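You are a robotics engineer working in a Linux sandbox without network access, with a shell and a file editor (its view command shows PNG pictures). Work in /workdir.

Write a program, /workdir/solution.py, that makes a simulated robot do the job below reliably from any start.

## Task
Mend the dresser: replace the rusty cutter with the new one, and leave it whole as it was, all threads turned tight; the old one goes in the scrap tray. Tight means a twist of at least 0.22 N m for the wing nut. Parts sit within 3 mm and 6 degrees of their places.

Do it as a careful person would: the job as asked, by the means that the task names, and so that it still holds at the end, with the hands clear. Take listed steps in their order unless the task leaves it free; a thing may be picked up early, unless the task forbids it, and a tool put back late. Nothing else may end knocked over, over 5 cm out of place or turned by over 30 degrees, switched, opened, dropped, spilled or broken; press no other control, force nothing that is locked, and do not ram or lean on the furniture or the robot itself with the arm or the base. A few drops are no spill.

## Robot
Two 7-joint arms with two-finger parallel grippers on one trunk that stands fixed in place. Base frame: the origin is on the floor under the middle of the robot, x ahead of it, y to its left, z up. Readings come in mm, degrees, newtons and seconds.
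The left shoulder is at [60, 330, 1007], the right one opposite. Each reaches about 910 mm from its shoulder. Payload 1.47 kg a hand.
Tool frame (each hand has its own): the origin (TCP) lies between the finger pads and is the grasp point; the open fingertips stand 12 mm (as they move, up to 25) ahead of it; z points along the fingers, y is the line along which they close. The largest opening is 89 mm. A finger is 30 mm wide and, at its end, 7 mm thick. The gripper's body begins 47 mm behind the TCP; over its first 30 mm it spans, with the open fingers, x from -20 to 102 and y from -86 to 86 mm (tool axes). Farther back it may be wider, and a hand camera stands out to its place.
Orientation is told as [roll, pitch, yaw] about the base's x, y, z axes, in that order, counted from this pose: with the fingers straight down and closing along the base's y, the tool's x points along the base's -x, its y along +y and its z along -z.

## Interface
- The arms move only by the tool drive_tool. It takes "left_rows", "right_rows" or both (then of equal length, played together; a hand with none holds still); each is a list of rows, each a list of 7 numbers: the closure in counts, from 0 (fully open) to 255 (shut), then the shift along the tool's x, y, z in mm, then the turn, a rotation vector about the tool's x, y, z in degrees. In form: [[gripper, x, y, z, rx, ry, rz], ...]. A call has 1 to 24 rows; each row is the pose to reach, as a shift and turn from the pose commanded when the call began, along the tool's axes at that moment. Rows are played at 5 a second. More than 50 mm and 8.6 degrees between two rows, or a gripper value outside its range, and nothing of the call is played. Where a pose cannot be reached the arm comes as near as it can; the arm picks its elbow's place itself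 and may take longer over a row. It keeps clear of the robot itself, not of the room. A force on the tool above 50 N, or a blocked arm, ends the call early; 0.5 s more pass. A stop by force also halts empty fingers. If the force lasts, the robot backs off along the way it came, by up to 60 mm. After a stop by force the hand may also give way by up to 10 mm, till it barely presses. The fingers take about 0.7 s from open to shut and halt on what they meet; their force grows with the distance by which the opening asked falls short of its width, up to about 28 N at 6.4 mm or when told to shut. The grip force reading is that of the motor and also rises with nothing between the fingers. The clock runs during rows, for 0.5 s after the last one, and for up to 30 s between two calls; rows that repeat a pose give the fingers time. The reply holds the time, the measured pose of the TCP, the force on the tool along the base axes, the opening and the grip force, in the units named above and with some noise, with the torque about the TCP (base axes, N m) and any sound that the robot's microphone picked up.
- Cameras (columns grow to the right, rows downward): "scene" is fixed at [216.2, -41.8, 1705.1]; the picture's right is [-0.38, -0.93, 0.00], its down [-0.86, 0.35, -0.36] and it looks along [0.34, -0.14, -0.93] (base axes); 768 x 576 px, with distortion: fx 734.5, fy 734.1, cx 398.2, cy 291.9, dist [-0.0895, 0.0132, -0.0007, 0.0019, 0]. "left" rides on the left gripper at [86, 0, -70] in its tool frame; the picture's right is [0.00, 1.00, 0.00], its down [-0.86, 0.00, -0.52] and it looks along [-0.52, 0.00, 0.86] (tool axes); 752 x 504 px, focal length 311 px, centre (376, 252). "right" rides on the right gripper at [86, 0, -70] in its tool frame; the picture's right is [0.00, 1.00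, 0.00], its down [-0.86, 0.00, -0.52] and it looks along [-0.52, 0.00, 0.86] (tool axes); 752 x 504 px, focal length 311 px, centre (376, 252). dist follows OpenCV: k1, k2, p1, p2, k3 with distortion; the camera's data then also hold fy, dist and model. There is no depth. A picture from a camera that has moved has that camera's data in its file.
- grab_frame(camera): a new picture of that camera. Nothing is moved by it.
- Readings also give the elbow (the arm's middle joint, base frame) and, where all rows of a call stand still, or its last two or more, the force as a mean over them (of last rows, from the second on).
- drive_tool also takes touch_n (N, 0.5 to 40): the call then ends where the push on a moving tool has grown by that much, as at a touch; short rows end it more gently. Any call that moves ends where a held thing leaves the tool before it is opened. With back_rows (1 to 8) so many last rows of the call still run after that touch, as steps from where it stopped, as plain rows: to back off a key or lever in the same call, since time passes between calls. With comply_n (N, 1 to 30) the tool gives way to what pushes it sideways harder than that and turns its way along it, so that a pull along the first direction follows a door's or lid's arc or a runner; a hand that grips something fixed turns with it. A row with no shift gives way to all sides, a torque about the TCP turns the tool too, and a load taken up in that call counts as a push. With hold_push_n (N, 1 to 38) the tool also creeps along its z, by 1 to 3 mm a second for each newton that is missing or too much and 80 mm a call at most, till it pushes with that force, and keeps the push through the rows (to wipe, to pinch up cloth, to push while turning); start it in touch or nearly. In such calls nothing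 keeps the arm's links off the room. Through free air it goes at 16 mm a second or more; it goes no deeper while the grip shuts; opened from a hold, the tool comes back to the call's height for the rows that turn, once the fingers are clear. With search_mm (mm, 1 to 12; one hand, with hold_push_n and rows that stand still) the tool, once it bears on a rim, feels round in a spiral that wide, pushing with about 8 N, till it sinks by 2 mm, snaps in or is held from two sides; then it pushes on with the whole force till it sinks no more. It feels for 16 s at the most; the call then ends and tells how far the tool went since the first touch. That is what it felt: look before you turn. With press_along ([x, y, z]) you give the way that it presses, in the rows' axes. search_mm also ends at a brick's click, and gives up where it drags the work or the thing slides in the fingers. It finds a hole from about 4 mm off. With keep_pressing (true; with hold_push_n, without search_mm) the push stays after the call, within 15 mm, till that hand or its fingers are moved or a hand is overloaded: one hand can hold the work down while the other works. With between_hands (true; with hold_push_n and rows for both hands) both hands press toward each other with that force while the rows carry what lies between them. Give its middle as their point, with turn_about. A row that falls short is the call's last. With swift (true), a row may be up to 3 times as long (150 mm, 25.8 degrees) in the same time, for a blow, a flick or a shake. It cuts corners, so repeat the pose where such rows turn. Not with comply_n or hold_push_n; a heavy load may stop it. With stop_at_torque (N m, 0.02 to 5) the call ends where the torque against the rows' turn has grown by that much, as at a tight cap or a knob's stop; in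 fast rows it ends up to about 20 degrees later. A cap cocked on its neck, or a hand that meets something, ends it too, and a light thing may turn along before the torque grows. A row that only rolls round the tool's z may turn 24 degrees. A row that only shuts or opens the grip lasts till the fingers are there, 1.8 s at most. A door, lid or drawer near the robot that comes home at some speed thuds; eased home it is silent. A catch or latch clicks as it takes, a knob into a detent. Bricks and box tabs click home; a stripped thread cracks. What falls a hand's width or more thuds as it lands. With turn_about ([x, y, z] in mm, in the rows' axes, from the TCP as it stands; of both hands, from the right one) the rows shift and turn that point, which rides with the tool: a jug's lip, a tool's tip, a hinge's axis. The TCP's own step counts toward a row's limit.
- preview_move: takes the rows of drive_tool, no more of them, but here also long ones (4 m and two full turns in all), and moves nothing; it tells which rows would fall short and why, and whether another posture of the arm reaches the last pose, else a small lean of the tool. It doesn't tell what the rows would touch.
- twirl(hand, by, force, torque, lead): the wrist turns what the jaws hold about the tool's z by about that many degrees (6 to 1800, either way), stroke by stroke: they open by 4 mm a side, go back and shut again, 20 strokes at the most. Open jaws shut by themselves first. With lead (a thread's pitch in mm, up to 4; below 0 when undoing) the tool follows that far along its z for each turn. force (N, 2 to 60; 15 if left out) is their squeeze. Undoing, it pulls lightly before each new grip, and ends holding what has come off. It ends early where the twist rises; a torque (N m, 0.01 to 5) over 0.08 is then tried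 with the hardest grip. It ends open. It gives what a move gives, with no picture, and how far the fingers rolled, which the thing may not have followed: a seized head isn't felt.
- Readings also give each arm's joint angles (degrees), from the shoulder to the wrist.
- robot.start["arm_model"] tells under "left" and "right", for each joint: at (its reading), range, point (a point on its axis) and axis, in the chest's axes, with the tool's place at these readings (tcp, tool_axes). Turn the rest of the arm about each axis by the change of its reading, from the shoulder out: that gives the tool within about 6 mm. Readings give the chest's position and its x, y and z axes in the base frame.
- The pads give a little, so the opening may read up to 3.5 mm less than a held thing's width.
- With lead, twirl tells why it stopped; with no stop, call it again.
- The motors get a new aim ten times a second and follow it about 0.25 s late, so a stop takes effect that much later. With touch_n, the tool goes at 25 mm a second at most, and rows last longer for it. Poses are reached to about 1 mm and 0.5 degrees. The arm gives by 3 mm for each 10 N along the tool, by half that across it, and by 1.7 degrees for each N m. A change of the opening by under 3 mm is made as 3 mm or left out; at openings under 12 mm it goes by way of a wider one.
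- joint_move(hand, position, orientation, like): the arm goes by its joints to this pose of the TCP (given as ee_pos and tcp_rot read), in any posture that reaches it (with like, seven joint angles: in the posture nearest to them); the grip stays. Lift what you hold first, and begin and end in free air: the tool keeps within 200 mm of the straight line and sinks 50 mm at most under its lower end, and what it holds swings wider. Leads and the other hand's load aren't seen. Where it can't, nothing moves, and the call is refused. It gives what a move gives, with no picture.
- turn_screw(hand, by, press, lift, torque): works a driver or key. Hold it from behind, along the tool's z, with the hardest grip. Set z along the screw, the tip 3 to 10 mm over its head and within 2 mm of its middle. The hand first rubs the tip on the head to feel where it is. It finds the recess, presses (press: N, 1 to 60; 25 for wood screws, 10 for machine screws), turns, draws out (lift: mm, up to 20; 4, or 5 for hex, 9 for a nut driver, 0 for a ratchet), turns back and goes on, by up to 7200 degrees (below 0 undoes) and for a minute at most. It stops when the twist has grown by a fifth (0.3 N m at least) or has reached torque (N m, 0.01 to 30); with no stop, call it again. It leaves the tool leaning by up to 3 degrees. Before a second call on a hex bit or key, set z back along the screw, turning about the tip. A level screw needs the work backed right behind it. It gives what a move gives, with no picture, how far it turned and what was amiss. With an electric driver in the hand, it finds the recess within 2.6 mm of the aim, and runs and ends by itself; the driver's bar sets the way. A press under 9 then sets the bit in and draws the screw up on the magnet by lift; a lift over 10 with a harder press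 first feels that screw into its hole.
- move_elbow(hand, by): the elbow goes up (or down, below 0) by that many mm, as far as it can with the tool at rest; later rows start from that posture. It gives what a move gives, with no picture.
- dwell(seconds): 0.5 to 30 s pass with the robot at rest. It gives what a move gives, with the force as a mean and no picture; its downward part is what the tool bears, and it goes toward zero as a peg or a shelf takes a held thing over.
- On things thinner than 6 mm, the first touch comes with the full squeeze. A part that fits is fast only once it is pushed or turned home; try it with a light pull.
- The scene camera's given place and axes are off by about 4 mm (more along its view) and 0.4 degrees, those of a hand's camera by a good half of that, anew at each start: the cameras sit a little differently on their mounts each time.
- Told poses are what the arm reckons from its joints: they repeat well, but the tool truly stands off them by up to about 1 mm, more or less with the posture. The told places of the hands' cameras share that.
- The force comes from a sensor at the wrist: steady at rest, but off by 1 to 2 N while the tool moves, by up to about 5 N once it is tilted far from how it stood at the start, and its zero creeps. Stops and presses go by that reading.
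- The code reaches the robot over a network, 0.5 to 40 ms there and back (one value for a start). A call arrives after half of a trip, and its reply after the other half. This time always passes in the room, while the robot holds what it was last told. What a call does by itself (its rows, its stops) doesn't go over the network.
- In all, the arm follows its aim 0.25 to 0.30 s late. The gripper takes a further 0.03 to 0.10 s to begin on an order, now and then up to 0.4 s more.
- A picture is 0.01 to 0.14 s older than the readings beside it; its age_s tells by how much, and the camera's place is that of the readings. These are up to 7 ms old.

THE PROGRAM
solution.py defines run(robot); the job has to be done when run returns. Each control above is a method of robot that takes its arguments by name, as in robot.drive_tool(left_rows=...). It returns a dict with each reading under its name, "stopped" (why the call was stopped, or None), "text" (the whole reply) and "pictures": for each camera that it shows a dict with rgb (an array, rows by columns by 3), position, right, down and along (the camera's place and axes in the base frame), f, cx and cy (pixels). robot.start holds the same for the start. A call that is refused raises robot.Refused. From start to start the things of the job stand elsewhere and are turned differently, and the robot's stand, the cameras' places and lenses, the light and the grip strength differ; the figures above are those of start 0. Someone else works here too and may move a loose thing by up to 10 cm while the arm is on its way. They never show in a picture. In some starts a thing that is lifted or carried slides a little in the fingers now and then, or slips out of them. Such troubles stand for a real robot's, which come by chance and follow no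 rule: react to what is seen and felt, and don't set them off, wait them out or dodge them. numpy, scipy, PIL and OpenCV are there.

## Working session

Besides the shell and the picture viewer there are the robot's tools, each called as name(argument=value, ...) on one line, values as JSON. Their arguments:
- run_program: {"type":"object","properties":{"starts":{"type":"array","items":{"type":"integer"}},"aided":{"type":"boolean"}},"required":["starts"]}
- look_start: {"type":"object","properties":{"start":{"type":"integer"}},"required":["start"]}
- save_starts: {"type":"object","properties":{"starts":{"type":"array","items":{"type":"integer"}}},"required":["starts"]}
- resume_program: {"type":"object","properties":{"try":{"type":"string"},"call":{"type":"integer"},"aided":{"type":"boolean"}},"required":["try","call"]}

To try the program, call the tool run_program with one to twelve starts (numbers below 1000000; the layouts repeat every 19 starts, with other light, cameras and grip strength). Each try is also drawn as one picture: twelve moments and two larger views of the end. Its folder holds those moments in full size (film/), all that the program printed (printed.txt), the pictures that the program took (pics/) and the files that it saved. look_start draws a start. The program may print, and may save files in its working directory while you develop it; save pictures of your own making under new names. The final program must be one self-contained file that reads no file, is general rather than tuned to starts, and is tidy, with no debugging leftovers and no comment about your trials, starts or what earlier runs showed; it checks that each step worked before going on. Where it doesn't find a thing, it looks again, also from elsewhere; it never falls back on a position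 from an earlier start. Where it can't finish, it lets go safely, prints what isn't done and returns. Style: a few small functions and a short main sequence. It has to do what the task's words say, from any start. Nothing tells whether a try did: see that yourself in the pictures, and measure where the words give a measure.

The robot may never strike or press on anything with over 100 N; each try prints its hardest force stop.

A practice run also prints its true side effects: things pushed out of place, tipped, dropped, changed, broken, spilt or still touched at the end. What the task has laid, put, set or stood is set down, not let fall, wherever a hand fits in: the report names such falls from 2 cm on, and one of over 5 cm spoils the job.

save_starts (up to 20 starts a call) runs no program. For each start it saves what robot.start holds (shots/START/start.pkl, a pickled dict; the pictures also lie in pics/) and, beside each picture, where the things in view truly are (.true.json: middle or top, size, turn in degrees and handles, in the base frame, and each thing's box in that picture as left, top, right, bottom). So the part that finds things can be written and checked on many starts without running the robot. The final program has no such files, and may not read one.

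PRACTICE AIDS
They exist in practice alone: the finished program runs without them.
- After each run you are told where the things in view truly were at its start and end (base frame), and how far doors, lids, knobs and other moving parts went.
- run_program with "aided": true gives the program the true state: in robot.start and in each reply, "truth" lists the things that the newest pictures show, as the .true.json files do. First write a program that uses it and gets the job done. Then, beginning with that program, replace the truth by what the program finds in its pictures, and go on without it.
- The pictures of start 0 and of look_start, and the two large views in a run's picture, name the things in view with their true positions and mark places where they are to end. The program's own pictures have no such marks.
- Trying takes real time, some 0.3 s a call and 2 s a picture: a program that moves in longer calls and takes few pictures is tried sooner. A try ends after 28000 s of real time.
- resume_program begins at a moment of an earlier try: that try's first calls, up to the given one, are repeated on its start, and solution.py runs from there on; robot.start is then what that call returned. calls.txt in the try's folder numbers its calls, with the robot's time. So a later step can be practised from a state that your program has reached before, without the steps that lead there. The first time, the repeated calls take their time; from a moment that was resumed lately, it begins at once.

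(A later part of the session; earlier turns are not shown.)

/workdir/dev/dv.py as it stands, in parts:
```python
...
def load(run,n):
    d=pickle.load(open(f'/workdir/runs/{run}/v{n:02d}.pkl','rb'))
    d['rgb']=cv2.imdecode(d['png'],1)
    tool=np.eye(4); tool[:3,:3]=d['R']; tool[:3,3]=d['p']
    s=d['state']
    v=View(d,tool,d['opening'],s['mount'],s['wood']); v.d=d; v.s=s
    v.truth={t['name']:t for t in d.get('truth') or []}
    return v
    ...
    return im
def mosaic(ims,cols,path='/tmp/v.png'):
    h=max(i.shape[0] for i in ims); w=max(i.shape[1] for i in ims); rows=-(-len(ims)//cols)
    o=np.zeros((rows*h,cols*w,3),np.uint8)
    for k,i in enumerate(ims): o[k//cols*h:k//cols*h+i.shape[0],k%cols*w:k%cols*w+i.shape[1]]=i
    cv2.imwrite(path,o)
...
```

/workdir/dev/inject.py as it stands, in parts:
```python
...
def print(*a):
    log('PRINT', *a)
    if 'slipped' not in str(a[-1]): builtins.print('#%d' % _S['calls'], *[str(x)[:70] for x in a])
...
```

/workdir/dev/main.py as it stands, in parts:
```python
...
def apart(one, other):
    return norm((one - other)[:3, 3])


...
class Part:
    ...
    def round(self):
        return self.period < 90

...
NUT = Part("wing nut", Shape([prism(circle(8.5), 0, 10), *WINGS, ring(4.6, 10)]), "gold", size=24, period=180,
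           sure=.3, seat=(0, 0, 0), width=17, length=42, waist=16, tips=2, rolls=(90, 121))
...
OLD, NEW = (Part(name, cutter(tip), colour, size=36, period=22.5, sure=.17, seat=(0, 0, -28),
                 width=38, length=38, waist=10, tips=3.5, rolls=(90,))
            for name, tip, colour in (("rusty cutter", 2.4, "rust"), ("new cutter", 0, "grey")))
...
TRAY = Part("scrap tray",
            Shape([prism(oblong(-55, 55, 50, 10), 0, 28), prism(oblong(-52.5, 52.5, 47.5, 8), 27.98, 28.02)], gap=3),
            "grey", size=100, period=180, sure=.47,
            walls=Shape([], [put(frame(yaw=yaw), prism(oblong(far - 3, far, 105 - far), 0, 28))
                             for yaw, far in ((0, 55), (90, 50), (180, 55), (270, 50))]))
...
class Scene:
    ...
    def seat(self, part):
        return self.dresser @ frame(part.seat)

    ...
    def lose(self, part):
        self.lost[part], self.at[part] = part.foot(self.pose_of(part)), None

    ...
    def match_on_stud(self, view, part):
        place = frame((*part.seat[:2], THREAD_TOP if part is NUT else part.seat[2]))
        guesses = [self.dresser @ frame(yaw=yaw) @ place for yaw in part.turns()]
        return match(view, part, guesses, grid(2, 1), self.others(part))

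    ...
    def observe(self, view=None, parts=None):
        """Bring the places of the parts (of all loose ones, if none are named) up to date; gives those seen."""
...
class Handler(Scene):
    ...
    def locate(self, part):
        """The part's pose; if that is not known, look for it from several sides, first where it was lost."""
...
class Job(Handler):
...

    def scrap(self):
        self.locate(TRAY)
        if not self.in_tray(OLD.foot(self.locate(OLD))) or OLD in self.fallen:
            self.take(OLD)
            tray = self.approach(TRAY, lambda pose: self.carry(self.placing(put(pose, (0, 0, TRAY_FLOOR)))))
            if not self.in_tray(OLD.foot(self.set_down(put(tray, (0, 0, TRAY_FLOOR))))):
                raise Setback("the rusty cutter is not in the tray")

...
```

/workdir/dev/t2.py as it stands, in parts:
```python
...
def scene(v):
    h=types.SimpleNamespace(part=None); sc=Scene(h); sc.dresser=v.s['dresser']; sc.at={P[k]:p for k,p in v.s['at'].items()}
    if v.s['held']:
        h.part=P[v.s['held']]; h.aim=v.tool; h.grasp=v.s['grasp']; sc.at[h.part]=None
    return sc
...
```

run_program(starts=[200,201,202,203,204,205,206,207,208,209,210,211], aided=false)

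```text
start 200: the program ran to its end; ended at 479 s after 229 calls; force stops 0; side effects: none; picture: runs/031_start200/film.png
truly, at the start (base frame, mm): new cutter middle [522.0, -255.0, 770.0], turned -172.0 degrees; side plate middle [610.0, -180.0, 828.0], turned -90.0 degrees; wing nut middle [610.0, -198.0, 842.0], turned -90.0 degrees; rusty cutter middle [610.0, -198.0, 814.0], turned -90.0 degrees; scrap tray top [635.0, -312.0, 764.0], turned -90.0 degrees; scrap tray middle [635.0, -312.0, 774.0], turned -90.0 degrees; microfibre cloth middle [621.0, 229.0, 763.0], its own corners [[447.0, 390.0, 763.0], [462.0, 66.0, 764.0], [785.0, 75.0, 763.0], [770.0, 398.0, 765.0]], 100% lying open
truly, at the end (base frame, mm): new cutter middle [610.0, -198.0, 814.0], turned -90.0 degrees; side plate middle [610.0, -180.0, 828.0], turned -90.0 degrees; wing nut middle [610.0, -198.0, 842.0], turned -134.0 degrees; rusty cutter middle [638.0, -312.0, 774.0], turned -180.0 degrees; scrap tray top [635.0, -312.0, 764.0], turned -90.0 degrees; scrap tray middle [635.0, -312.0, 774.0], turned -90.0 degrees; leaflet middle [856.0, -188.0, 893.0], turned -91.0 degrees; microfibre cloth middle [621.0, 229.0, 763.0], its own corners [[447.0, 390.0, 763.0], [462.0, 66.0, 764.0], [785.0, 75.0, 763.0], [770.0, 398.0, 765.0]], 100% lying open
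The dresser is mended.

start 201: the program ran to its end; ended at 483 s after 228 calls; force stops 0; side effects: none; picture: runs/031_start201/film.png
truly, at the start (base frame, mm): new cutter middle [530.0, -132.0, 770.0], turned -134.0 degrees; side plate middle [610.0, -180.0, 828.0], turned -90.0 degrees; wing nut middle [610.0, -198.0, 842.0], turned -90.0 degrees; rusty cutter middle [610.0, -198.0, 814.0], turned -90.0 degrees; scrap tray top [620.0, -291.0, 764.0], turned -158.0 degrees; scrap tray middle [620.0, -291.0, 774.0], turned -158.0 degrees; microfibre cloth middle [621.0, 229.0, 763.0], its own corners [[447.0, 390.0, 763.0], [462.0, 66.0, 764.0], [785.0, 75.0, 763.0], [770.0, 398.0, 765.0]], 100% lying open
truly, at the end (base frame, mm): new cutter middle [610.0, -199.0, 814.0], turned -27.0 degrees; side plate middle [610.0, -181.0, 828.0], turned -90.0 degrees; wing nut middle [610.0, -198.0, 842.0], turned -133.0 degrees; rusty cutter middle [622.0, -292.0, 774.0], turned 105.0 degrees; scrap tray top [620.0, -291.0, 764.0], turned -158.0 degrees; scrap tray middle [620.0, -291.0, 774.0], turned -158.0 degrees; leaflet middle [844.0, -181.0, 893.0], turned -97.0 degrees; microfibre cloth middle [621.0, 229.0, 763.0], its own corners [[447.0, 390.0, 763.0], [462.0, 66.0, 764.0], [785.0, 75.0, 763.0], [770.0, 398.0, 765.0]], 100% lying open
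The dresser is mended.

start 202: the program ran to its end; ended at 531 s after 239 calls; force stops 0; side effects: none; picture: runs/031_start202/film.png
truly, at the start (base frame, mm): new cutter middle [370.0, -291.0, 770.0], turned 131.0 degrees; side plate middle [510.0, -230.0, 828.0], turned -90.0 degrees; wing nut middle [510.0, -248.0, 842.0], turned -90.0 degrees; rusty cutter middle [510.0, -248.0, 814.0], turned -90.0 degrees; scrap tray top [517.0, -373.0, 764.0], turned 137.0 degrees; scrap tray middle [517.0, -373.0, 774.0], turned 137.0 degrees
truly, at the end (base frame, mm): new cutter middle [510.0, -248.0, 814.0], turned 157.0 degrees; side plate middle [510.0, -230.0, 828.0], turned -90.0 degrees; wing nut middle [510.0, -248.0, 842.0], turned 46.0 degrees; rusty cutter middle [520.0, -371.0, 774.0], turned -135.0 degrees; scrap tray top [517.0, -373.0, 764.0], turned 137.0 degrees; scrap tray middle [517.0, -373.0, 774.0], turned 137.0 degrees; leaflet middle [730.0, -205.0, 893.0], turned -84.0 degrees; charger clip jaw middle [610.0, 420.0, 772.0], turned to -0.0 degrees (shut 0.0, open 22.0)
truly, parts that move: charger clip jaw turns from 0 (shut) to 22 (open) degrees: -0 at the start, -0 to -0 on the way, -0 at the end
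The dresser is mended.

start 203: the program ran to its end; ended at 517 s after 238 calls; force stops 0; side effects: none; picture: runs/031_start203/film.png
truly, at the start (base frame, mm): new cutter middle [674.0, -160.0, 770.0], turned -146.0 degrees; side plate middle [610.0, -130.0, 828.0], turned -90.0 degrees; wing nut middle [610.0, -148.0, 842.0], turned -90.0 degrees; rusty cutter middle [610.0, -148.0, 814.0], turned -90.0 degrees; scrap tray top [612.0, -276.0, 764.0], turned -106.0 degrees; scrap tray middle [612.0, -276.0, 774.0], turned -106.0 degrees
truly, at the end (base frame, mm): new cutter middle [610.0, -148.0, 814.0], turned 112.0 degrees; side plate middle [610.0, -130.0, 828.0], turned -90.0 degrees; wing nut middle [610.0, -148.0, 842.0], turned 39.0 degrees; rusty cutter middle [610.0, -275.0, 774.0], turned 165.0 degrees; scrap tray top [612.0, -276.0, 764.0], turned -106.0 degrees; scrap tray middle [612.0, -276.0, 774.0], turned -106.0 degrees; leaflet middle [823.0, -123.0, 893.0], turned -89.0 degrees; microfibre cloth middle [621.0, 279.0, 763.0], its own corners [[447.0, 440.0, 763.0], [462.0, 116.0, 764.0], [785.0, 125.0, 763.0], [770.0, 448.0, 765.0]], 100% lying open
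Setback: the wing nut slipped from the fingers
The dresser is mended.

start 204: the program ran to its end; ended at 554 s after 247 calls; force stops 0; side effects: none; picture: runs/031_start204/film.png
truly, at the start (base frame, mm): new cutter middle [413.0, -117.0, 770.0], turned -146.0 degrees; side plate middle [510.0, -130.0, 828.0], turned -90.0 degrees; wing nut middle [510.0, -148.0, 842.0], turned -90.0 degrees; rusty cutter middle [510.0, -148.0, 814.0], turned -90.0 degrees; scrap tray top [436.0, -275.0, 764.0], turned 8.0 degrees; scrap tray middle [436.0, -275.0, 774.0], turned 8.0 degrees; leaflet middle [739.0, -137.0, 893.0], turned -92.0 degrees
truly, at the end (base frame, mm): new cutter middle [510.0, -149.0, 814.0], turned 180.0 degrees; side plate middle [510.0, -130.0, 828.0], turned -90.0 degrees; wing nut middle [510.0, -148.0, 842.0], turned -139.0 degrees; rusty cutter middle [437.0, -275.0, 774.0], turned -90.0 degrees; scrap tray top [436.0, -275.0, 764.0], turned 8.0 degrees; scrap tray middle [436.0, -275.0, 774.0], turned 8.0 degrees; leaflet middle [739.0, -137.0, 893.0], turned -92.0 degrees; microfibre cloth middle [521.0, 279.0, 763.0], its own corners [[347.0, 440.0, 763.0], [362.0, 116.0, 764.0], [685.0, 125.0, 763.0], [670.0, 448.0, 765.0]], 100% lying open
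Setback: the wing nut slipped from the fingers
Setback: the side plate slipped from the fingers
The dresser is mended.

start 205: the program ran to its end; ended at 488 s after 231 calls; force stops 0; side effects: none; picture: runs/031_start205/film.png
truly, at the start (base frame, mm): new cutter middle [493.0, -384.0, 770.0], turned 63.0 degrees; side plate middle [660.0, -230.0, 828.0], turned -90.0 degrees; wing nut middle [660.0, -248.0, 842.0], turned -90.0 degrees; rusty cutter middle [660.0, -248.0, 814.0], turned -90.0 degrees; scrap tray top [621.0, -367.0, 764.0], turned 82.0 degrees; scrap tray middle [621.0, -367.0, 774.0], turned 82.0 degrees
truly, at the end (base frame, mm): new cutter middle [660.0, -248.0, 814.0], turned 180.0 degrees; side plate middle [660.0, -230.0, 828.0], turned -90.0 degrees; wing nut middle [660.0, -248.0, 842.0], turned -140.0 degrees; rusty cutter middle [624.0, -368.0, 774.0], turned 165.0 degrees; scrap tray top [621.0, -367.0, 764.0], turned 82.0 degrees; scrap tray middle [621.0, -367.0, 774.0], turned 82.0 degrees; leaflet middle [877.0, -207.0, 893.0], turned -97.0 degrees; microfibre cloth middle [671.0, 179.0, 763.0], its own corners [[497.0, 340.0, 763.0], [512.0, 16.0, 764.0], [835.0, 25.0, 763.0], [820.0, 348.0, 765.0]], 100% lying open
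The dresser is mended.

start 206: the program ran to its end; ended at 478 s after 230 calls; force stops 0; side effects: none; picture: runs/031_start206/film.png
truly, at the start (base frame, mm): new cutter middle [533.0, -190.0, 770.0], turned -151.0 degrees; side plate middle [660.0, -130.0, 828.0], turned -90.0 degrees; wing nut middle [660.0, -148.0, 842.0], turned -90.0 degrees; rusty cutter middle [660.0, -148.0, 814.0], turned -90.0 degrees; scrap tray top [685.0, -262.0, 764.0], turned -90.0 degrees
truly, at the end (base frame, mm): new cutter middle [660.0, -148.0, 814.0], turned 90.0 degrees; side plate middle [660.0, -130.0, 828.0], turned -90.0 degrees; wing nut middle [660.0, -148.0, 842.0], turned -138.0 degrees; rusty cutter middle [685.0, -263.0, 774.0], turned 30.0 degrees; scrap tray top [685.0, -262.0, 764.0], turned -90.0 degrees; scrap tray middle [685.0, -262.0, 774.0], turned -90.0 degrees; leaflet middle [862.0, -134.0, 893.0], turned -90.0 degrees; microfibre cloth middle [671.0, 279.0, 763.0], its own corners [[497.0, 440.0, 763.0], [512.0, 116.0, 764.0], [835.0, 125.0, 763.0], [820.0, 448.0, 765.0]], 100% lying open
The dresser is mended.

start 207: the program ran to its end; ended at 490 s after 233 calls; force stops 0; side effects: none; picture: runs/031_start207/film.png
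truly, at the start (base frame, mm): new cutter middle [530.0, -363.0, 770.0], turned 171.0 degrees; side plate middle [610.0, -230.0, 828.0], turned -90.0 degrees; wing nut middle [610.0, -248.0, 842.0], turned -90.0 degrees; rusty cutter middle [610.0, -248.0, 814.0], turned -90.0 degrees; scrap tray top [635.0, -362.0, 764.0], turned -90.0 degrees; scrap tray middle [635.0, -362.0, 774.0], turned -90.0 degrees
truly, at the end (base frame, mm): new cutter middle [610.0, -248.0, 814.0], turned -91.0 degrees; side plate middle [610.0, -230.0, 828.0], turned -90.0 degrees; wing nut middle [610.0, -248.0, 842.0], turned 49.0 degrees; rusty cutter middle [634.0, -362.0, 774.0], turned 180.0 degrees; scrap tray top [635.0, -362.0, 764.0], turned -90.0 degrees; scrap tray middle [635.0, -362.0, 774.0], turned -90.0 degrees; leaflet middle [830.0, -223.0, 893.0], turned -87.0 degrees; microfibre cloth middle [621.0, 179.0, 763.0], its own corners [[447.0, 340.0, 763.0], [462.0, 16.0, 764.0], [785.0, 25.0, 763.0], [770.0, 348.0, 765.0]], 100% lying open
The dresser is mended.

start 208: the program ran to its end; ended at 502 s after 231 calls; force stops 0; side effects: none; picture: runs/031_start208/film.png
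truly, at the start (base frame, mm): new cutter middle [656.0, -248.0, 770.0], turned -114.0 degrees; side plate middle [560.0, -130.0, 828.0], turned -90.0 degrees; wing nut middle [560.0, -148.0, 842.0], turned -90.0 degrees; rusty cutter middle [560.0, -148.0, 814.0], turned -90.0 degrees; scrap tray top [451.0, -121.0, 764.0], turned 16.0 degrees; scrap tray middle [451.0, -121.0, 774.0], turned 16.0 degrees; microfibre cloth middle [571.0, 279.0, 763.0], its own corners [[397.0, 440.0, 763.0], [412.0, 116.0, 764.0], [735.0, 125.0, 763.0], [720.0, 448.0, 765.0]], 100% lying open
truly, at the end (base frame, mm): new cutter middle [560.0, -149.0, 814.0], turned -157.0 degrees; side plate middle [560.0, -130.0, 828.0], turned -90.0 degrees; wing nut middle [560.0, -148.0, 842.0], turned -134.0 degrees; rusty cutter middle [450.0, -121.0, 774.0], turned -71.0 degrees; scrap tray top [451.0, -121.0, 764.0], turned 16.0 degrees; scrap tray middle [451.0, -121.0, 774.0], turned 16.0 degrees; leaflet middle [809.0, -127.0, 893.0], turned -88.0 degrees; microfibre cloth middle [571.0, 279.0, 763.0], its own corners [[397.0, 440.0, 763.0], [412.0, 116.0, 764.0], [735.0, 125.0, 763.0], [720.0, 448.0, 765.0]], 100% lying open
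Setback: the wing nut slipped from the fingers
The dresser is mended.

start 209: the program ran to its end; ended at 469 s after 226 calls; force stops 0; side effects: none; picture: runs/031_start209/film.png
truly, at the start (base frame, mm): new cutter middle [466.0, -275.0, 770.0], turned 118.0 degrees; side plate middle [610.0, -130.0, 828.0], turned -90.0 degrees; wing nut middle [610.0, -148.0, 842.0], turned -90.0 degrees; rusty cutter middle [610.0, -148.0, 814.0], turned -90.0 degrees; scrap tray top [582.0, -278.0, 764.0], turned 124.0 degrees; scrap tray middle [582.0, -278.0, 774.0], turned 124.0 degrees; microfibre cloth middle [621.0, 279.0, 763.0], its own corners [[447.0, 440.0, 763.0], [462.0, 116.0, 764.0], [785.0, 125.0, 763.0], [770.0, 448.0, 765.0]], 100% lying open
truly, at the end (base frame, mm): new cutter middle [610.0, -149.0, 814.0], turned -180.0 degrees; side plate middle [610.0, -130.0, 828.0], turned -90.0 degrees; wing nut middle [610.0, -148.0, 842.0], turned -134.0 degrees; rusty cutter middle [584.0, -279.0, 774.0], turned -150.0 degrees; scrap tray top [582.0, -278.0, 764.0], turned 124.0 degrees; scrap tray middle [582.0, -278.0, 774.0], turned 124.0 degrees; leaflet middle [795.0, -134.0, 893.0], turned -94.0 degrees; microfibre cloth middle [621.0, 279.0, 763.0], its own corners [[447.0, 440.0, 763.0], [462.0, 116.0, 764.0], [785.0, 125.0, 763.0], [770.0, 448.0, 765.0]], 100% lying open
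The dresser is mended.

start 210: the program ran to its end; ended at 558 s after 252 calls; force stops 0; side effects: none; picture: runs/031_start210/film.png
truly, at the start (base frame, mm): new cutter middle [521.0, -283.0, 770.0], turned 95.0 degrees; side plate middle [610.0, -130.0, 828.0], turned -90.0 degrees; wing nut middle [610.0, -148.0, 842.0], turned -90.0 degrees; rusty cutter middle [610.0, -148.0, 814.0], turned -90.0 degrees; scrap tray top [501.0, -132.0, 764.0], turned -109.0 degrees; scrap tray middle [501.0, -132.0, 774.0], turned -109.0 degrees; microfibre cloth middle [621.0, 279.0, 763.0], its own corners [[447.0, 440.0, 763.0], [462.0, 116.0, 764.0], [785.0, 125.0, 763.0], [770.0, 448.0, 765.0]], 100% lying open
truly, at the end (base frame, mm): new cutter middle [610.0, -148.0, 814.0], turned 43.0 degrees; side plate middle [610.0, -130.0, 828.0], turned -90.0 degrees; wing nut middle [610.0, -148.0, 842.0], turned -135.0 degrees; rusty cutter middle [499.0, -131.0, 774.0], turned -30.0 degrees; scrap tray top [501.0, -132.0, 764.0], turned -109.0 degrees; scrap tray middle [501.0, -132.0, 774.0], turned -109.0 degrees; leaflet middle [876.0, -130.0, 893.0], turned -94.0 degrees; microfibre cloth middle [621.0, 279.0, 763.0], its own corners [[447.0, 440.0, 763.0], [462.0, 116.0, 764.0], [785.0, 125.0, 763.0], [770.0, 448.0, 765.0]], 100% lying open
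Setback: the new cutter is no longer between the fingers
The dresser is mended.

start 211: the program ran to its end; ended at 534 s after 241 calls; force stops 0; side effects: none; picture: runs/031_start211/film.png
truly, at the start (base frame, mm): new cutter middle [453.0, -342.0, 770.0], turned -50.0 degrees; side plate middle [560.0, -230.0, 828.0], turned -90.0 degrees; wing nut middle [560.0, -248.0, 842.0], turned -90.0 degrees; rusty cutter middle [560.0, -248.0, 814.0], turned -90.0 degrees; scrap tray top [563.0, -367.0, 764.0], turned 110.0 degrees; microfibre cloth middle [571.0, 179.0, 763.0], its own corners [[397.0, 340.0, 763.0], [412.0, 16.0, 764.0], [735.0, 25.0, 763.0], [720.0, 348.0, 765.0]], 100% lying open; leaflet middle [782.0, -211.0, 893.0], turned -97.0 degrees; scrap tray middle [563.0, -367.0, 774.0], turned 110.0 degrees
truly, at the end (base frame, mm): new cutter middle [560.0, -248.0, 814.0], turned 22.0 degrees; side plate middle [560.0, -230.0, 828.0], turned -90.0 degrees; wing nut middle [560.0, -248.0, 842.0], turned 37.0 degrees; rusty cutter middle [565.0, -367.0, 774.0], turned -165.0 degrees; scrap tray top [563.0, -367.0, 764.0], turned 110.0 degrees; scrap tray middle [563.0, -367.0, 774.0], turned 110.0 degrees; leaflet middle [782.0, -211.0, 893.0], turned -97.0 degrees; microfibre cloth middle [571.0, 179.0, 763.0], its own corners [[397.0, 340.0, 763.0], [412.0, 16.0, 764.0], [735.0, 25.0, 763.0], [720.0, 348.0, 765.0]], 100% lying open
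The dresser is mended.
```

View /workdir/runs/031_start204/film.png

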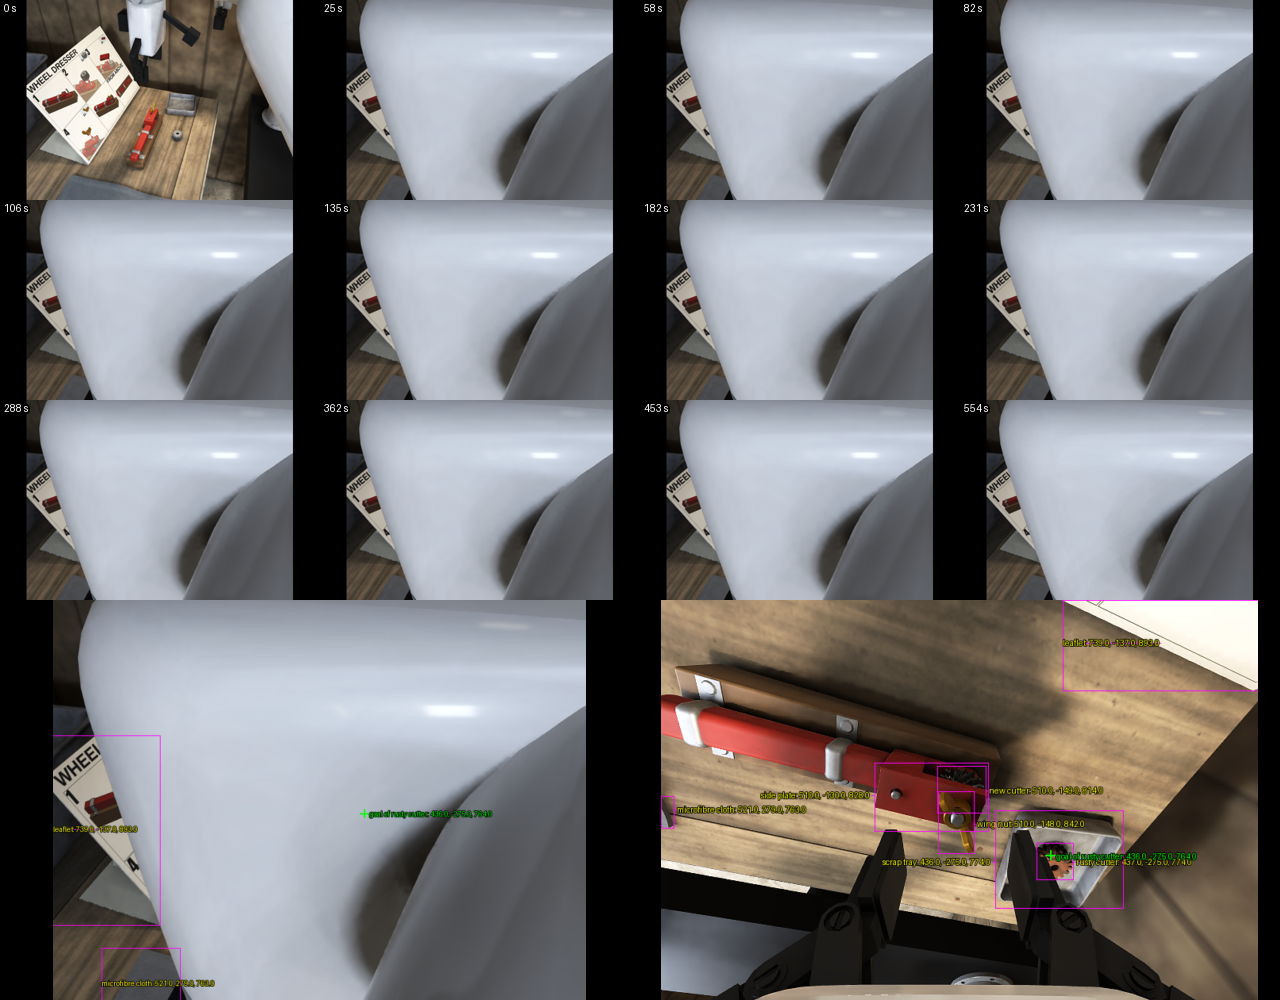

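```bash
cd /workdir; ls runs/031_start204 runs/031_start204/film runs/031_start204/pics | head -80; cat runs/031_start204/printed.txt
```

```text
runs/031_start204:
calls.txt
film
film.png
pics
printed.txt
solution.py

runs/031_start204/film:
00_0s.png
01_25s.png
02_58s.png
03_82s.png
04_106s.png
05_135s.png
06_182s.png
07_231s.png
08_288s.png
09_362s.png
10_453s.png
11_554s.png

runs/031_start204/pics:
000_left.json
000_left.png
000_right.json
000_right.png
000_scene.json
000_scene.png
005_right.json
005_right.png
007_right.json
007_right.png
010_right.json
010_right.png
023_right.json
023_right.png
025_right.json
025_right.png
118_right.json
118_right.png
133_right.json
133_right.png
143_right.json
143_right.png
151_right.json
151_right.png
153_right.json
153_right.png
158_right.json
158_right.png
163_right.json
163_right.png
169_right.json
169_right.png
172_right.json
172_right.png
175_right.json
175_right.png
184_right.json
184_right.png
186_right.json
186_right.png
191_right.json
191_right.png
197_right.json
197_right.png
202_right.json
202_right.png
204_right.json
204_right.png
209_right.json
209_right.png
215_right.json
215_right.png
220_right.json
220_right.png
291_right.json
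291_right.png
Setback: the wing nut slipped from the fingers
Setback: the side plate slipped from the fingers
The dresser is mended.
```

```bash
cd /workdir; python - <<'EOF'
import cv2, numpy as np
a = cv2.imread('runs/031_start204/film/00_0s.png'); print(a.shape)
b = cv2.imread('runs/031_start204/pics/005_right.png')
a = cv2.resize(a, (1000, 750), interpolation=cv2.INTER_CUBIC)
cv2.imwrite('/tmp/v.png', a)
ims = []
import glob
for s in range(200, 212):
    p = sorted(glob.glob(f'runs/031_start{s}/pics/*_right.png'))[-1]
    i = cv2.imread(p)[100:420, 176:576].copy()
    cv2.putText(i, str(s), (5, 20), 0, .7, (0, 255, 255), 2); ims.append(i)
cv2.imwrite('/tmp/ends.png', np.vstack([np.hstack(ims[n:n+4]) for n in (0, 4, 8)]))
EOF
```

```text
(400, 640, 3)
```

View /tmp/v.png

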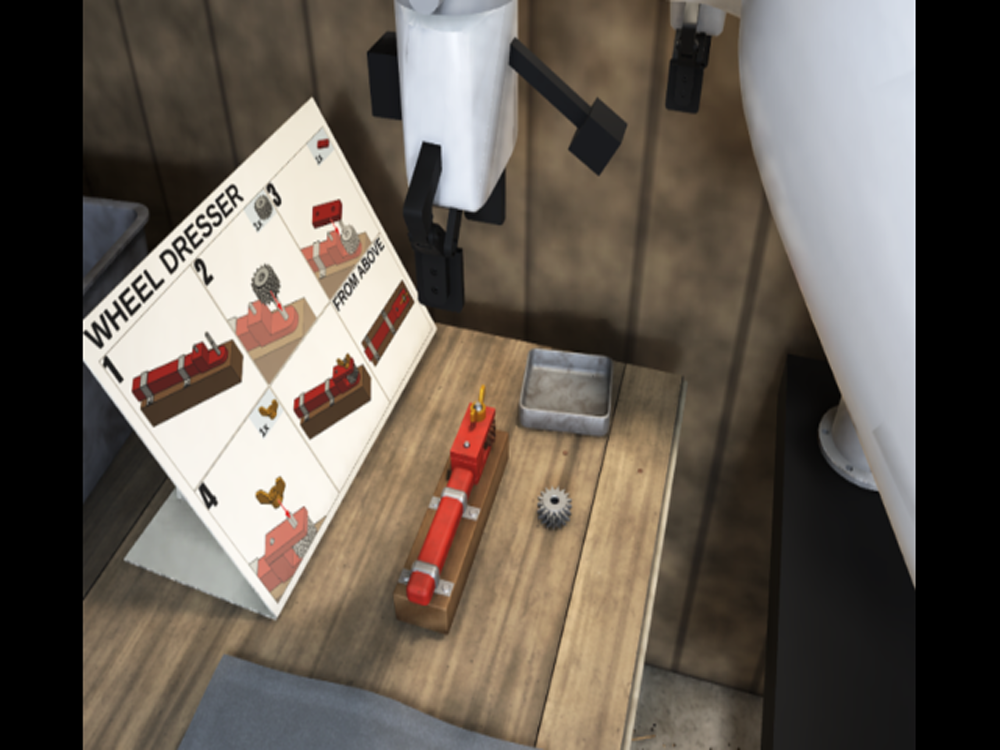

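View /tmp/ends.png

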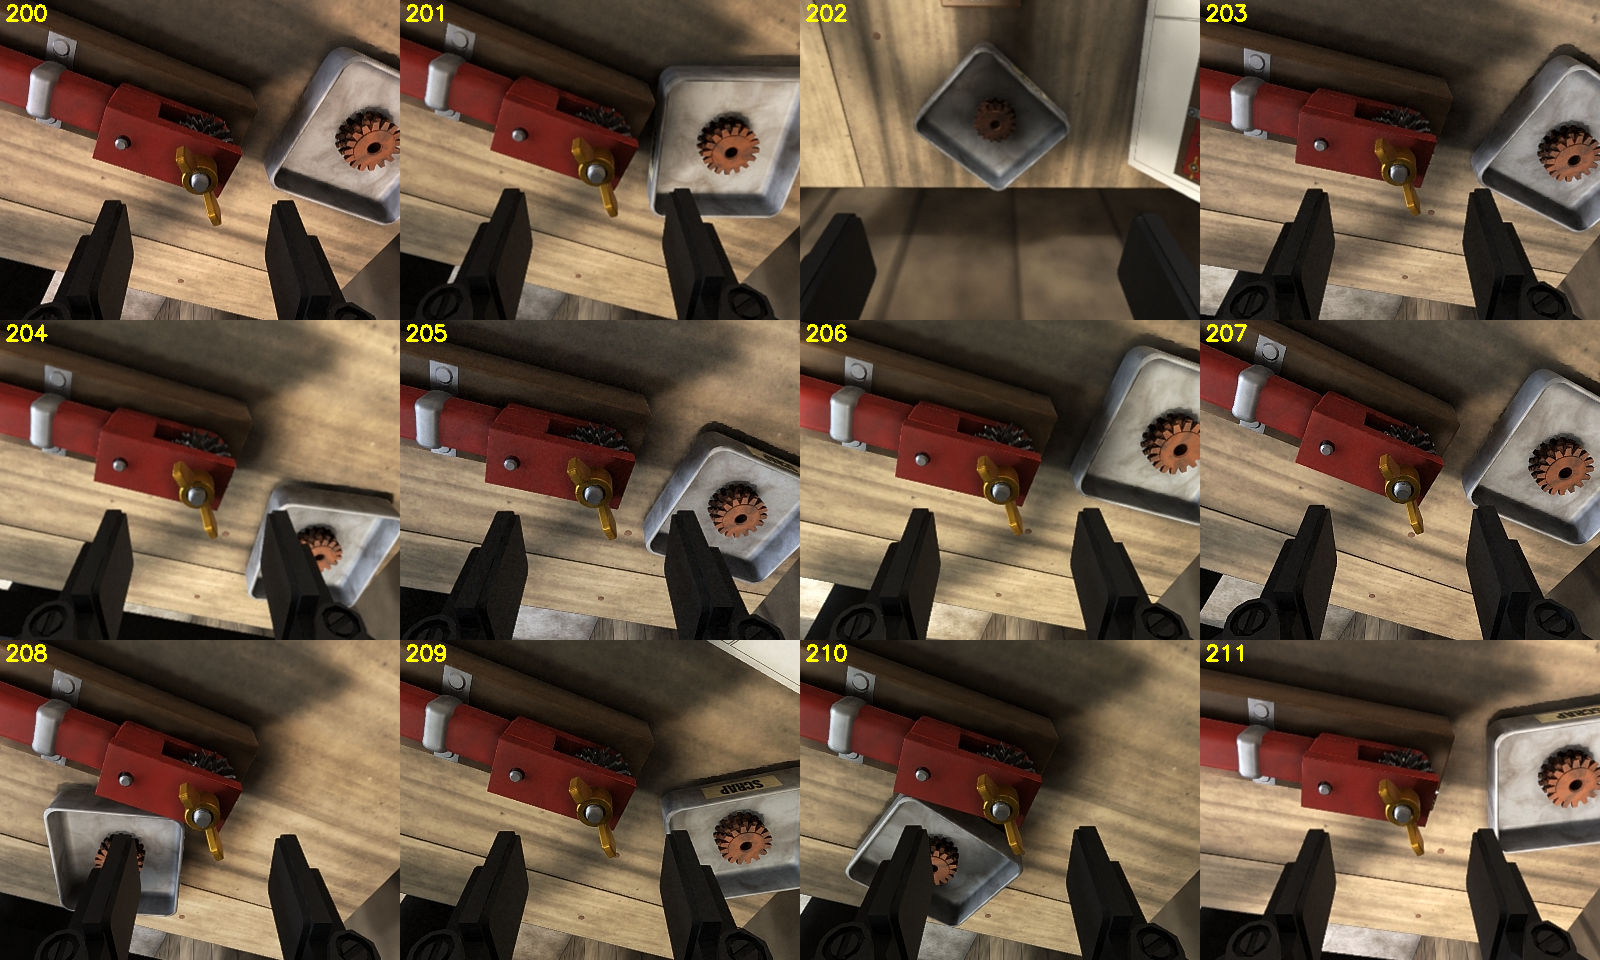

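```bash
cd /workdir/dev; cat t2.py | head -50
```

```text
from dv import *
import glob,types,random,sys
from multiprocessing import Pool
def scene(v):
    h=types.SimpleNamespace(part=None); sc=Scene(h); sc.dresser=v.s['dresser']; sc.at={P[k]:p for k,p in v.s['at'].items()}
    if v.s['held']:
        h.part=P[v.s['held']]; h.aim=v.tool; h.grasp=v.s['grasp']; sc.at[h.part]=None
    return sc
def one(a):
    run,n=a; v=load(run,n); out=[]
    if v.s['dresser'] is None or len(v.s['at'])<5-(v.s['held'] is not None): return out
    sc=scene(v)
    for part in (NUT,PLATE,OLD,NEW):
        t=v.truth.get(part.name)
        if not t or t['centre'][2]>785 or part is sc.hand.part: continue
        c=np.array(t['centre'],float); spot=np.r_[c[:2]+np.random.uniform(-3,3,2),sc.level+4*sc.in_tray(c)]
        if not sc.shown(v,part,part.resting(spot,t['yaw'])): continue
        shifts=grid(.3*part.size,max(1,part.size/40)); r=[]
        for roll in (0,*part.rolls):
            s,p=match(v,part,[part.resting(spot,y,roll) for y in part.turns(roll)],shifts,sc.others(part)); r.append(round(float(s),2))
        out.append((part.name,t['tilt'],run,n,int(np.linalg.norm(c-v.camera[:3,3])),r))
    return out
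if __name__=='__main__':
    cv2.setNumThreads(1)
    jobs=[(f.split('/')[-2],int(f.split('/v')[-1][:-4])) for pat in sys.argv[2:] for f in glob.glob(f'/workdir/runs/{pat}/v*.pkl')]
    random.seed(1); random.shuffle(jobs); jobs=jobs[:int(sys.argv[1])]
    with Pool(4) as p: res=[x for o in p.map(one,jobs,4) for x in o]
    pickle.dump(res,open('/tmp/res.pkl','wb'))
    for name in P:
        up=[r for r in res if r[0]==name and r[1] in (0,180)]
        if not up: continue
        s=np.array([r[5][0] for r in up]); d=np.array([r[5][0]-max(r[5][1:]) for r in up])
        print(name,len(up),'upright score pct',np.percentile(s,[0,2,10,50]).round(2),'margin pct',np.percentile(d,[0,2,10,50]).round(2),[r[2:] for r in sorted(up,key=lambda r:r[5][0]-max(r[5][1:]))[:4]])
        ly=sorted([r for r in res if r[0]==name and r[1] not in (0,180)],key=lambda r:r[4])
        for r in ly[::max(1,len(ly)//24)]: print('   ',r[1:])
```

```bash
cd /workdir/dev; cat > t22.py <<'EOF'
from t2 import *
def last(run):
    n=max(int(f.split('/v')[-1][:-4]) for f in glob.glob(f'/workdir/runs/{run}/v*.pkl'))
    v=load(run,n); sc=scene(v)
    if len(sc.at)<5 or any(p is None for p in sc.at.values()): return run,'skip'
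    sc.at[NUT]=sc.seat(NUT)
    before={p:sc.at[p].copy() for p in (TRAY,OLD)}
    seen=sc.observe(v)
    out=[p.name[:5] for p in seen], [None if sc.at[p] is None else round(apart(sc.at[p],before[p]),1) for p in before]
    sc.at[OLD]=before[OLD]; sc.lose(OLD)
    return run,out,round(float(sc.match_on_stud(v,OLD)[0]),2)
if __name__=='__main__':
    cv2.setNumThreads(1)
    runs=sorted(f.split('/')[-1] for f in glob.glob('/workdir/runs/02[5-8]_*'))
    with Pool(2) as p:
        for r in p.map(last,runs): print(*r)
EOF
python t22.py 2>&1 | tail -40
```

```text
multiprocessing.pool.RemoteTraceback: 
"""
Traceback (most recent call last):
  File "/workdir/dev/t22.py", line 8, in last
    seen=sc.observe(v)
  File "/workdir/dev/main.py", line 670, in observe
    score, pose = self.detect(view, part)
                  ~~~~~~~~~~~^^^^^^^^^^^^
  File "/workdir/dev/main.py", line 641, in detect
    spots = [spot for spot in spots if self.on_bench(spot)][:4]
                                       ~~~~~~~~~~~~~^^^^^^
  File "/workdir/dev/main.py", line 593, in on_bench
    return self.chart.room(self.chart.open, point) > 5 and norm(point[:2] - SHOULDER) < REACH + 50
           ^^^^^^^^^^^^^^^
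AttributeError: 'NoneType' object has no attribute 'room'
"""

The above exception was the direct cause of the following exception:

Traceback (most recent call last):
  File "/workdir/dev/t22.py", line 16, in <module>
    for r in p.map(last,runs): print(*r)
             ~~~~~^^^^^^^^^^^
AttributeError: 'NoneType' object has no attribute 'room'
```

```bash
cd /workdir/dev; sed -i 's/    sc.at\[NUT\]=sc.seat(NUT)/    sc.at[NUT]=sc.seat(NUT); sc.on_bench=lambda p: p[1]>-450 and 330<p[0]<760 and p[1]<0/' t22.py; python t22.py 2>&1 | tail -40
```

```text
025_start1 skip
025_start10 (['scrap', 'rusty'], [np.float64(0.4), np.float64(1.4)]) 0.0
025_start11 skip
025_start12 (['scrap', 'rusty'], [np.float64(0.4), np.float64(1.6)]) 0.0
025_start3 skip
025_start4 (['new c', 'side '], [np.float64(0.0), np.float64(0.0)]) 0.0
025_start5 (['scrap', 'rusty'], [np.float64(0.1), np.float64(0.2)]) 0.0
025_start9 skip
026_start11 (['scrap', 'rusty'], [np.float64(1.2), np.float64(0.7)]) 0.0
026_start13 (['scrap', 'rusty'], [np.float64(1.1), np.float64(1.0)]) 0.0
026_start14 skip
026_start15 skip
026_start16 (['scrap', 'rusty'], [np.float64(0.5), np.float64(0.3)]) 0.0
026_start4 (['scrap', 'rusty'], [np.float64(0.6), np.float64(0.5)]) 0.0
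026_start5 (['scrap'], [np.float64(0.8), np.float64(0.0)]) 0.0
026_start9 skip
027_start100 (['scrap', 'rusty'], [np.float64(1.1), np.float64(1.3)]) 0.0
027_start101 (['scrap', 'rusty'], [np.float64(1.0), np.float64(0.3)]) 0.0
027_start102 (['scrap', 'rusty'], [np.float64(0.4), np.float64(0.3)]) 0.0
027_start103 (['scrap', 'rusty'], [np.float64(1.1), np.float64(0.4)]) 0.0
027_start104 (['scrap', 'rusty'], [np.float64(1.2), np.float64(1.4)]) 0.0
027_start105 skip
027_start106 (['scrap', 'rusty'], [np.float64(0.7), np.float64(1.1)]) 0.0
027_start107 (['scrap', 'rusty'], [np.float64(1.0), np.float64(1.4)]) 0.0
027_start108 (['scrap', 'rusty'], [np.float64(2.0), np.float64(1.6)]) 0.0
027_start109 ([], [np.float64(0.0), np.float64(0.0)]) 0.0
027_start110 (['scrap', 'rusty'], [np.float64(2.3), np.float64(0.5)]) 0.0
027_start111 (['scrap', 'rusty'], [np.float64(0.8), np.float64(1.3)]) 0.0
028_start112 (['scrap', 'rusty'], [np.float64(1.0), np.float64(0.3)]) 0.0
028_start113 (['scrap'], [np.float64(1.3), np.float64(0.0)]) 0.0
028_start114 (['scrap', 'rusty'], [np.float64(2.2), np.float64(0.7)]) 0.0
028_start115 (['scrap', 'rusty'], [np.float64(0.8), np.float64(1.8)]) 0.0
```

```bash
cd /workdir/dev; python - <<'EOF'
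s=open('main.py').read()
a='''    def scrap(self):
        self.locate(TRAY)
'''
b='''    def scrap(self):
        """Put the rusty cutter in the tray, unless it lies there already."""
        self.observe()
        self.locate(TRAY)
'''
assert s.count(a)==1
open('main.py','w').write(s.replace(a,b))
EOF
cp main.py main_v6.py; cp main.py ../solution.py; python -c "
import ast,re
s=open('/workdir/solution.py').read(); t=ast.parse(s)
names=[n.name for n in ast.walk(t) if isinstance(n,(ast.FunctionDef,ast.ClassDef))]+[a.asname or a.name for n in ast.walk(t) if isinstance(n,(ast.Import,ast.ImportFrom)) for a in n.names]+[x.id for n in t.body if isinstance(n,ast.Assign) for x in ast.walk(n.targets[0]) if isinstance(x,ast.Name)]
print('used once:',[n for n in names if len(re.findall(r'\b'+n+r'\b',s))<2])"
```

```text
used once: ['run']
```

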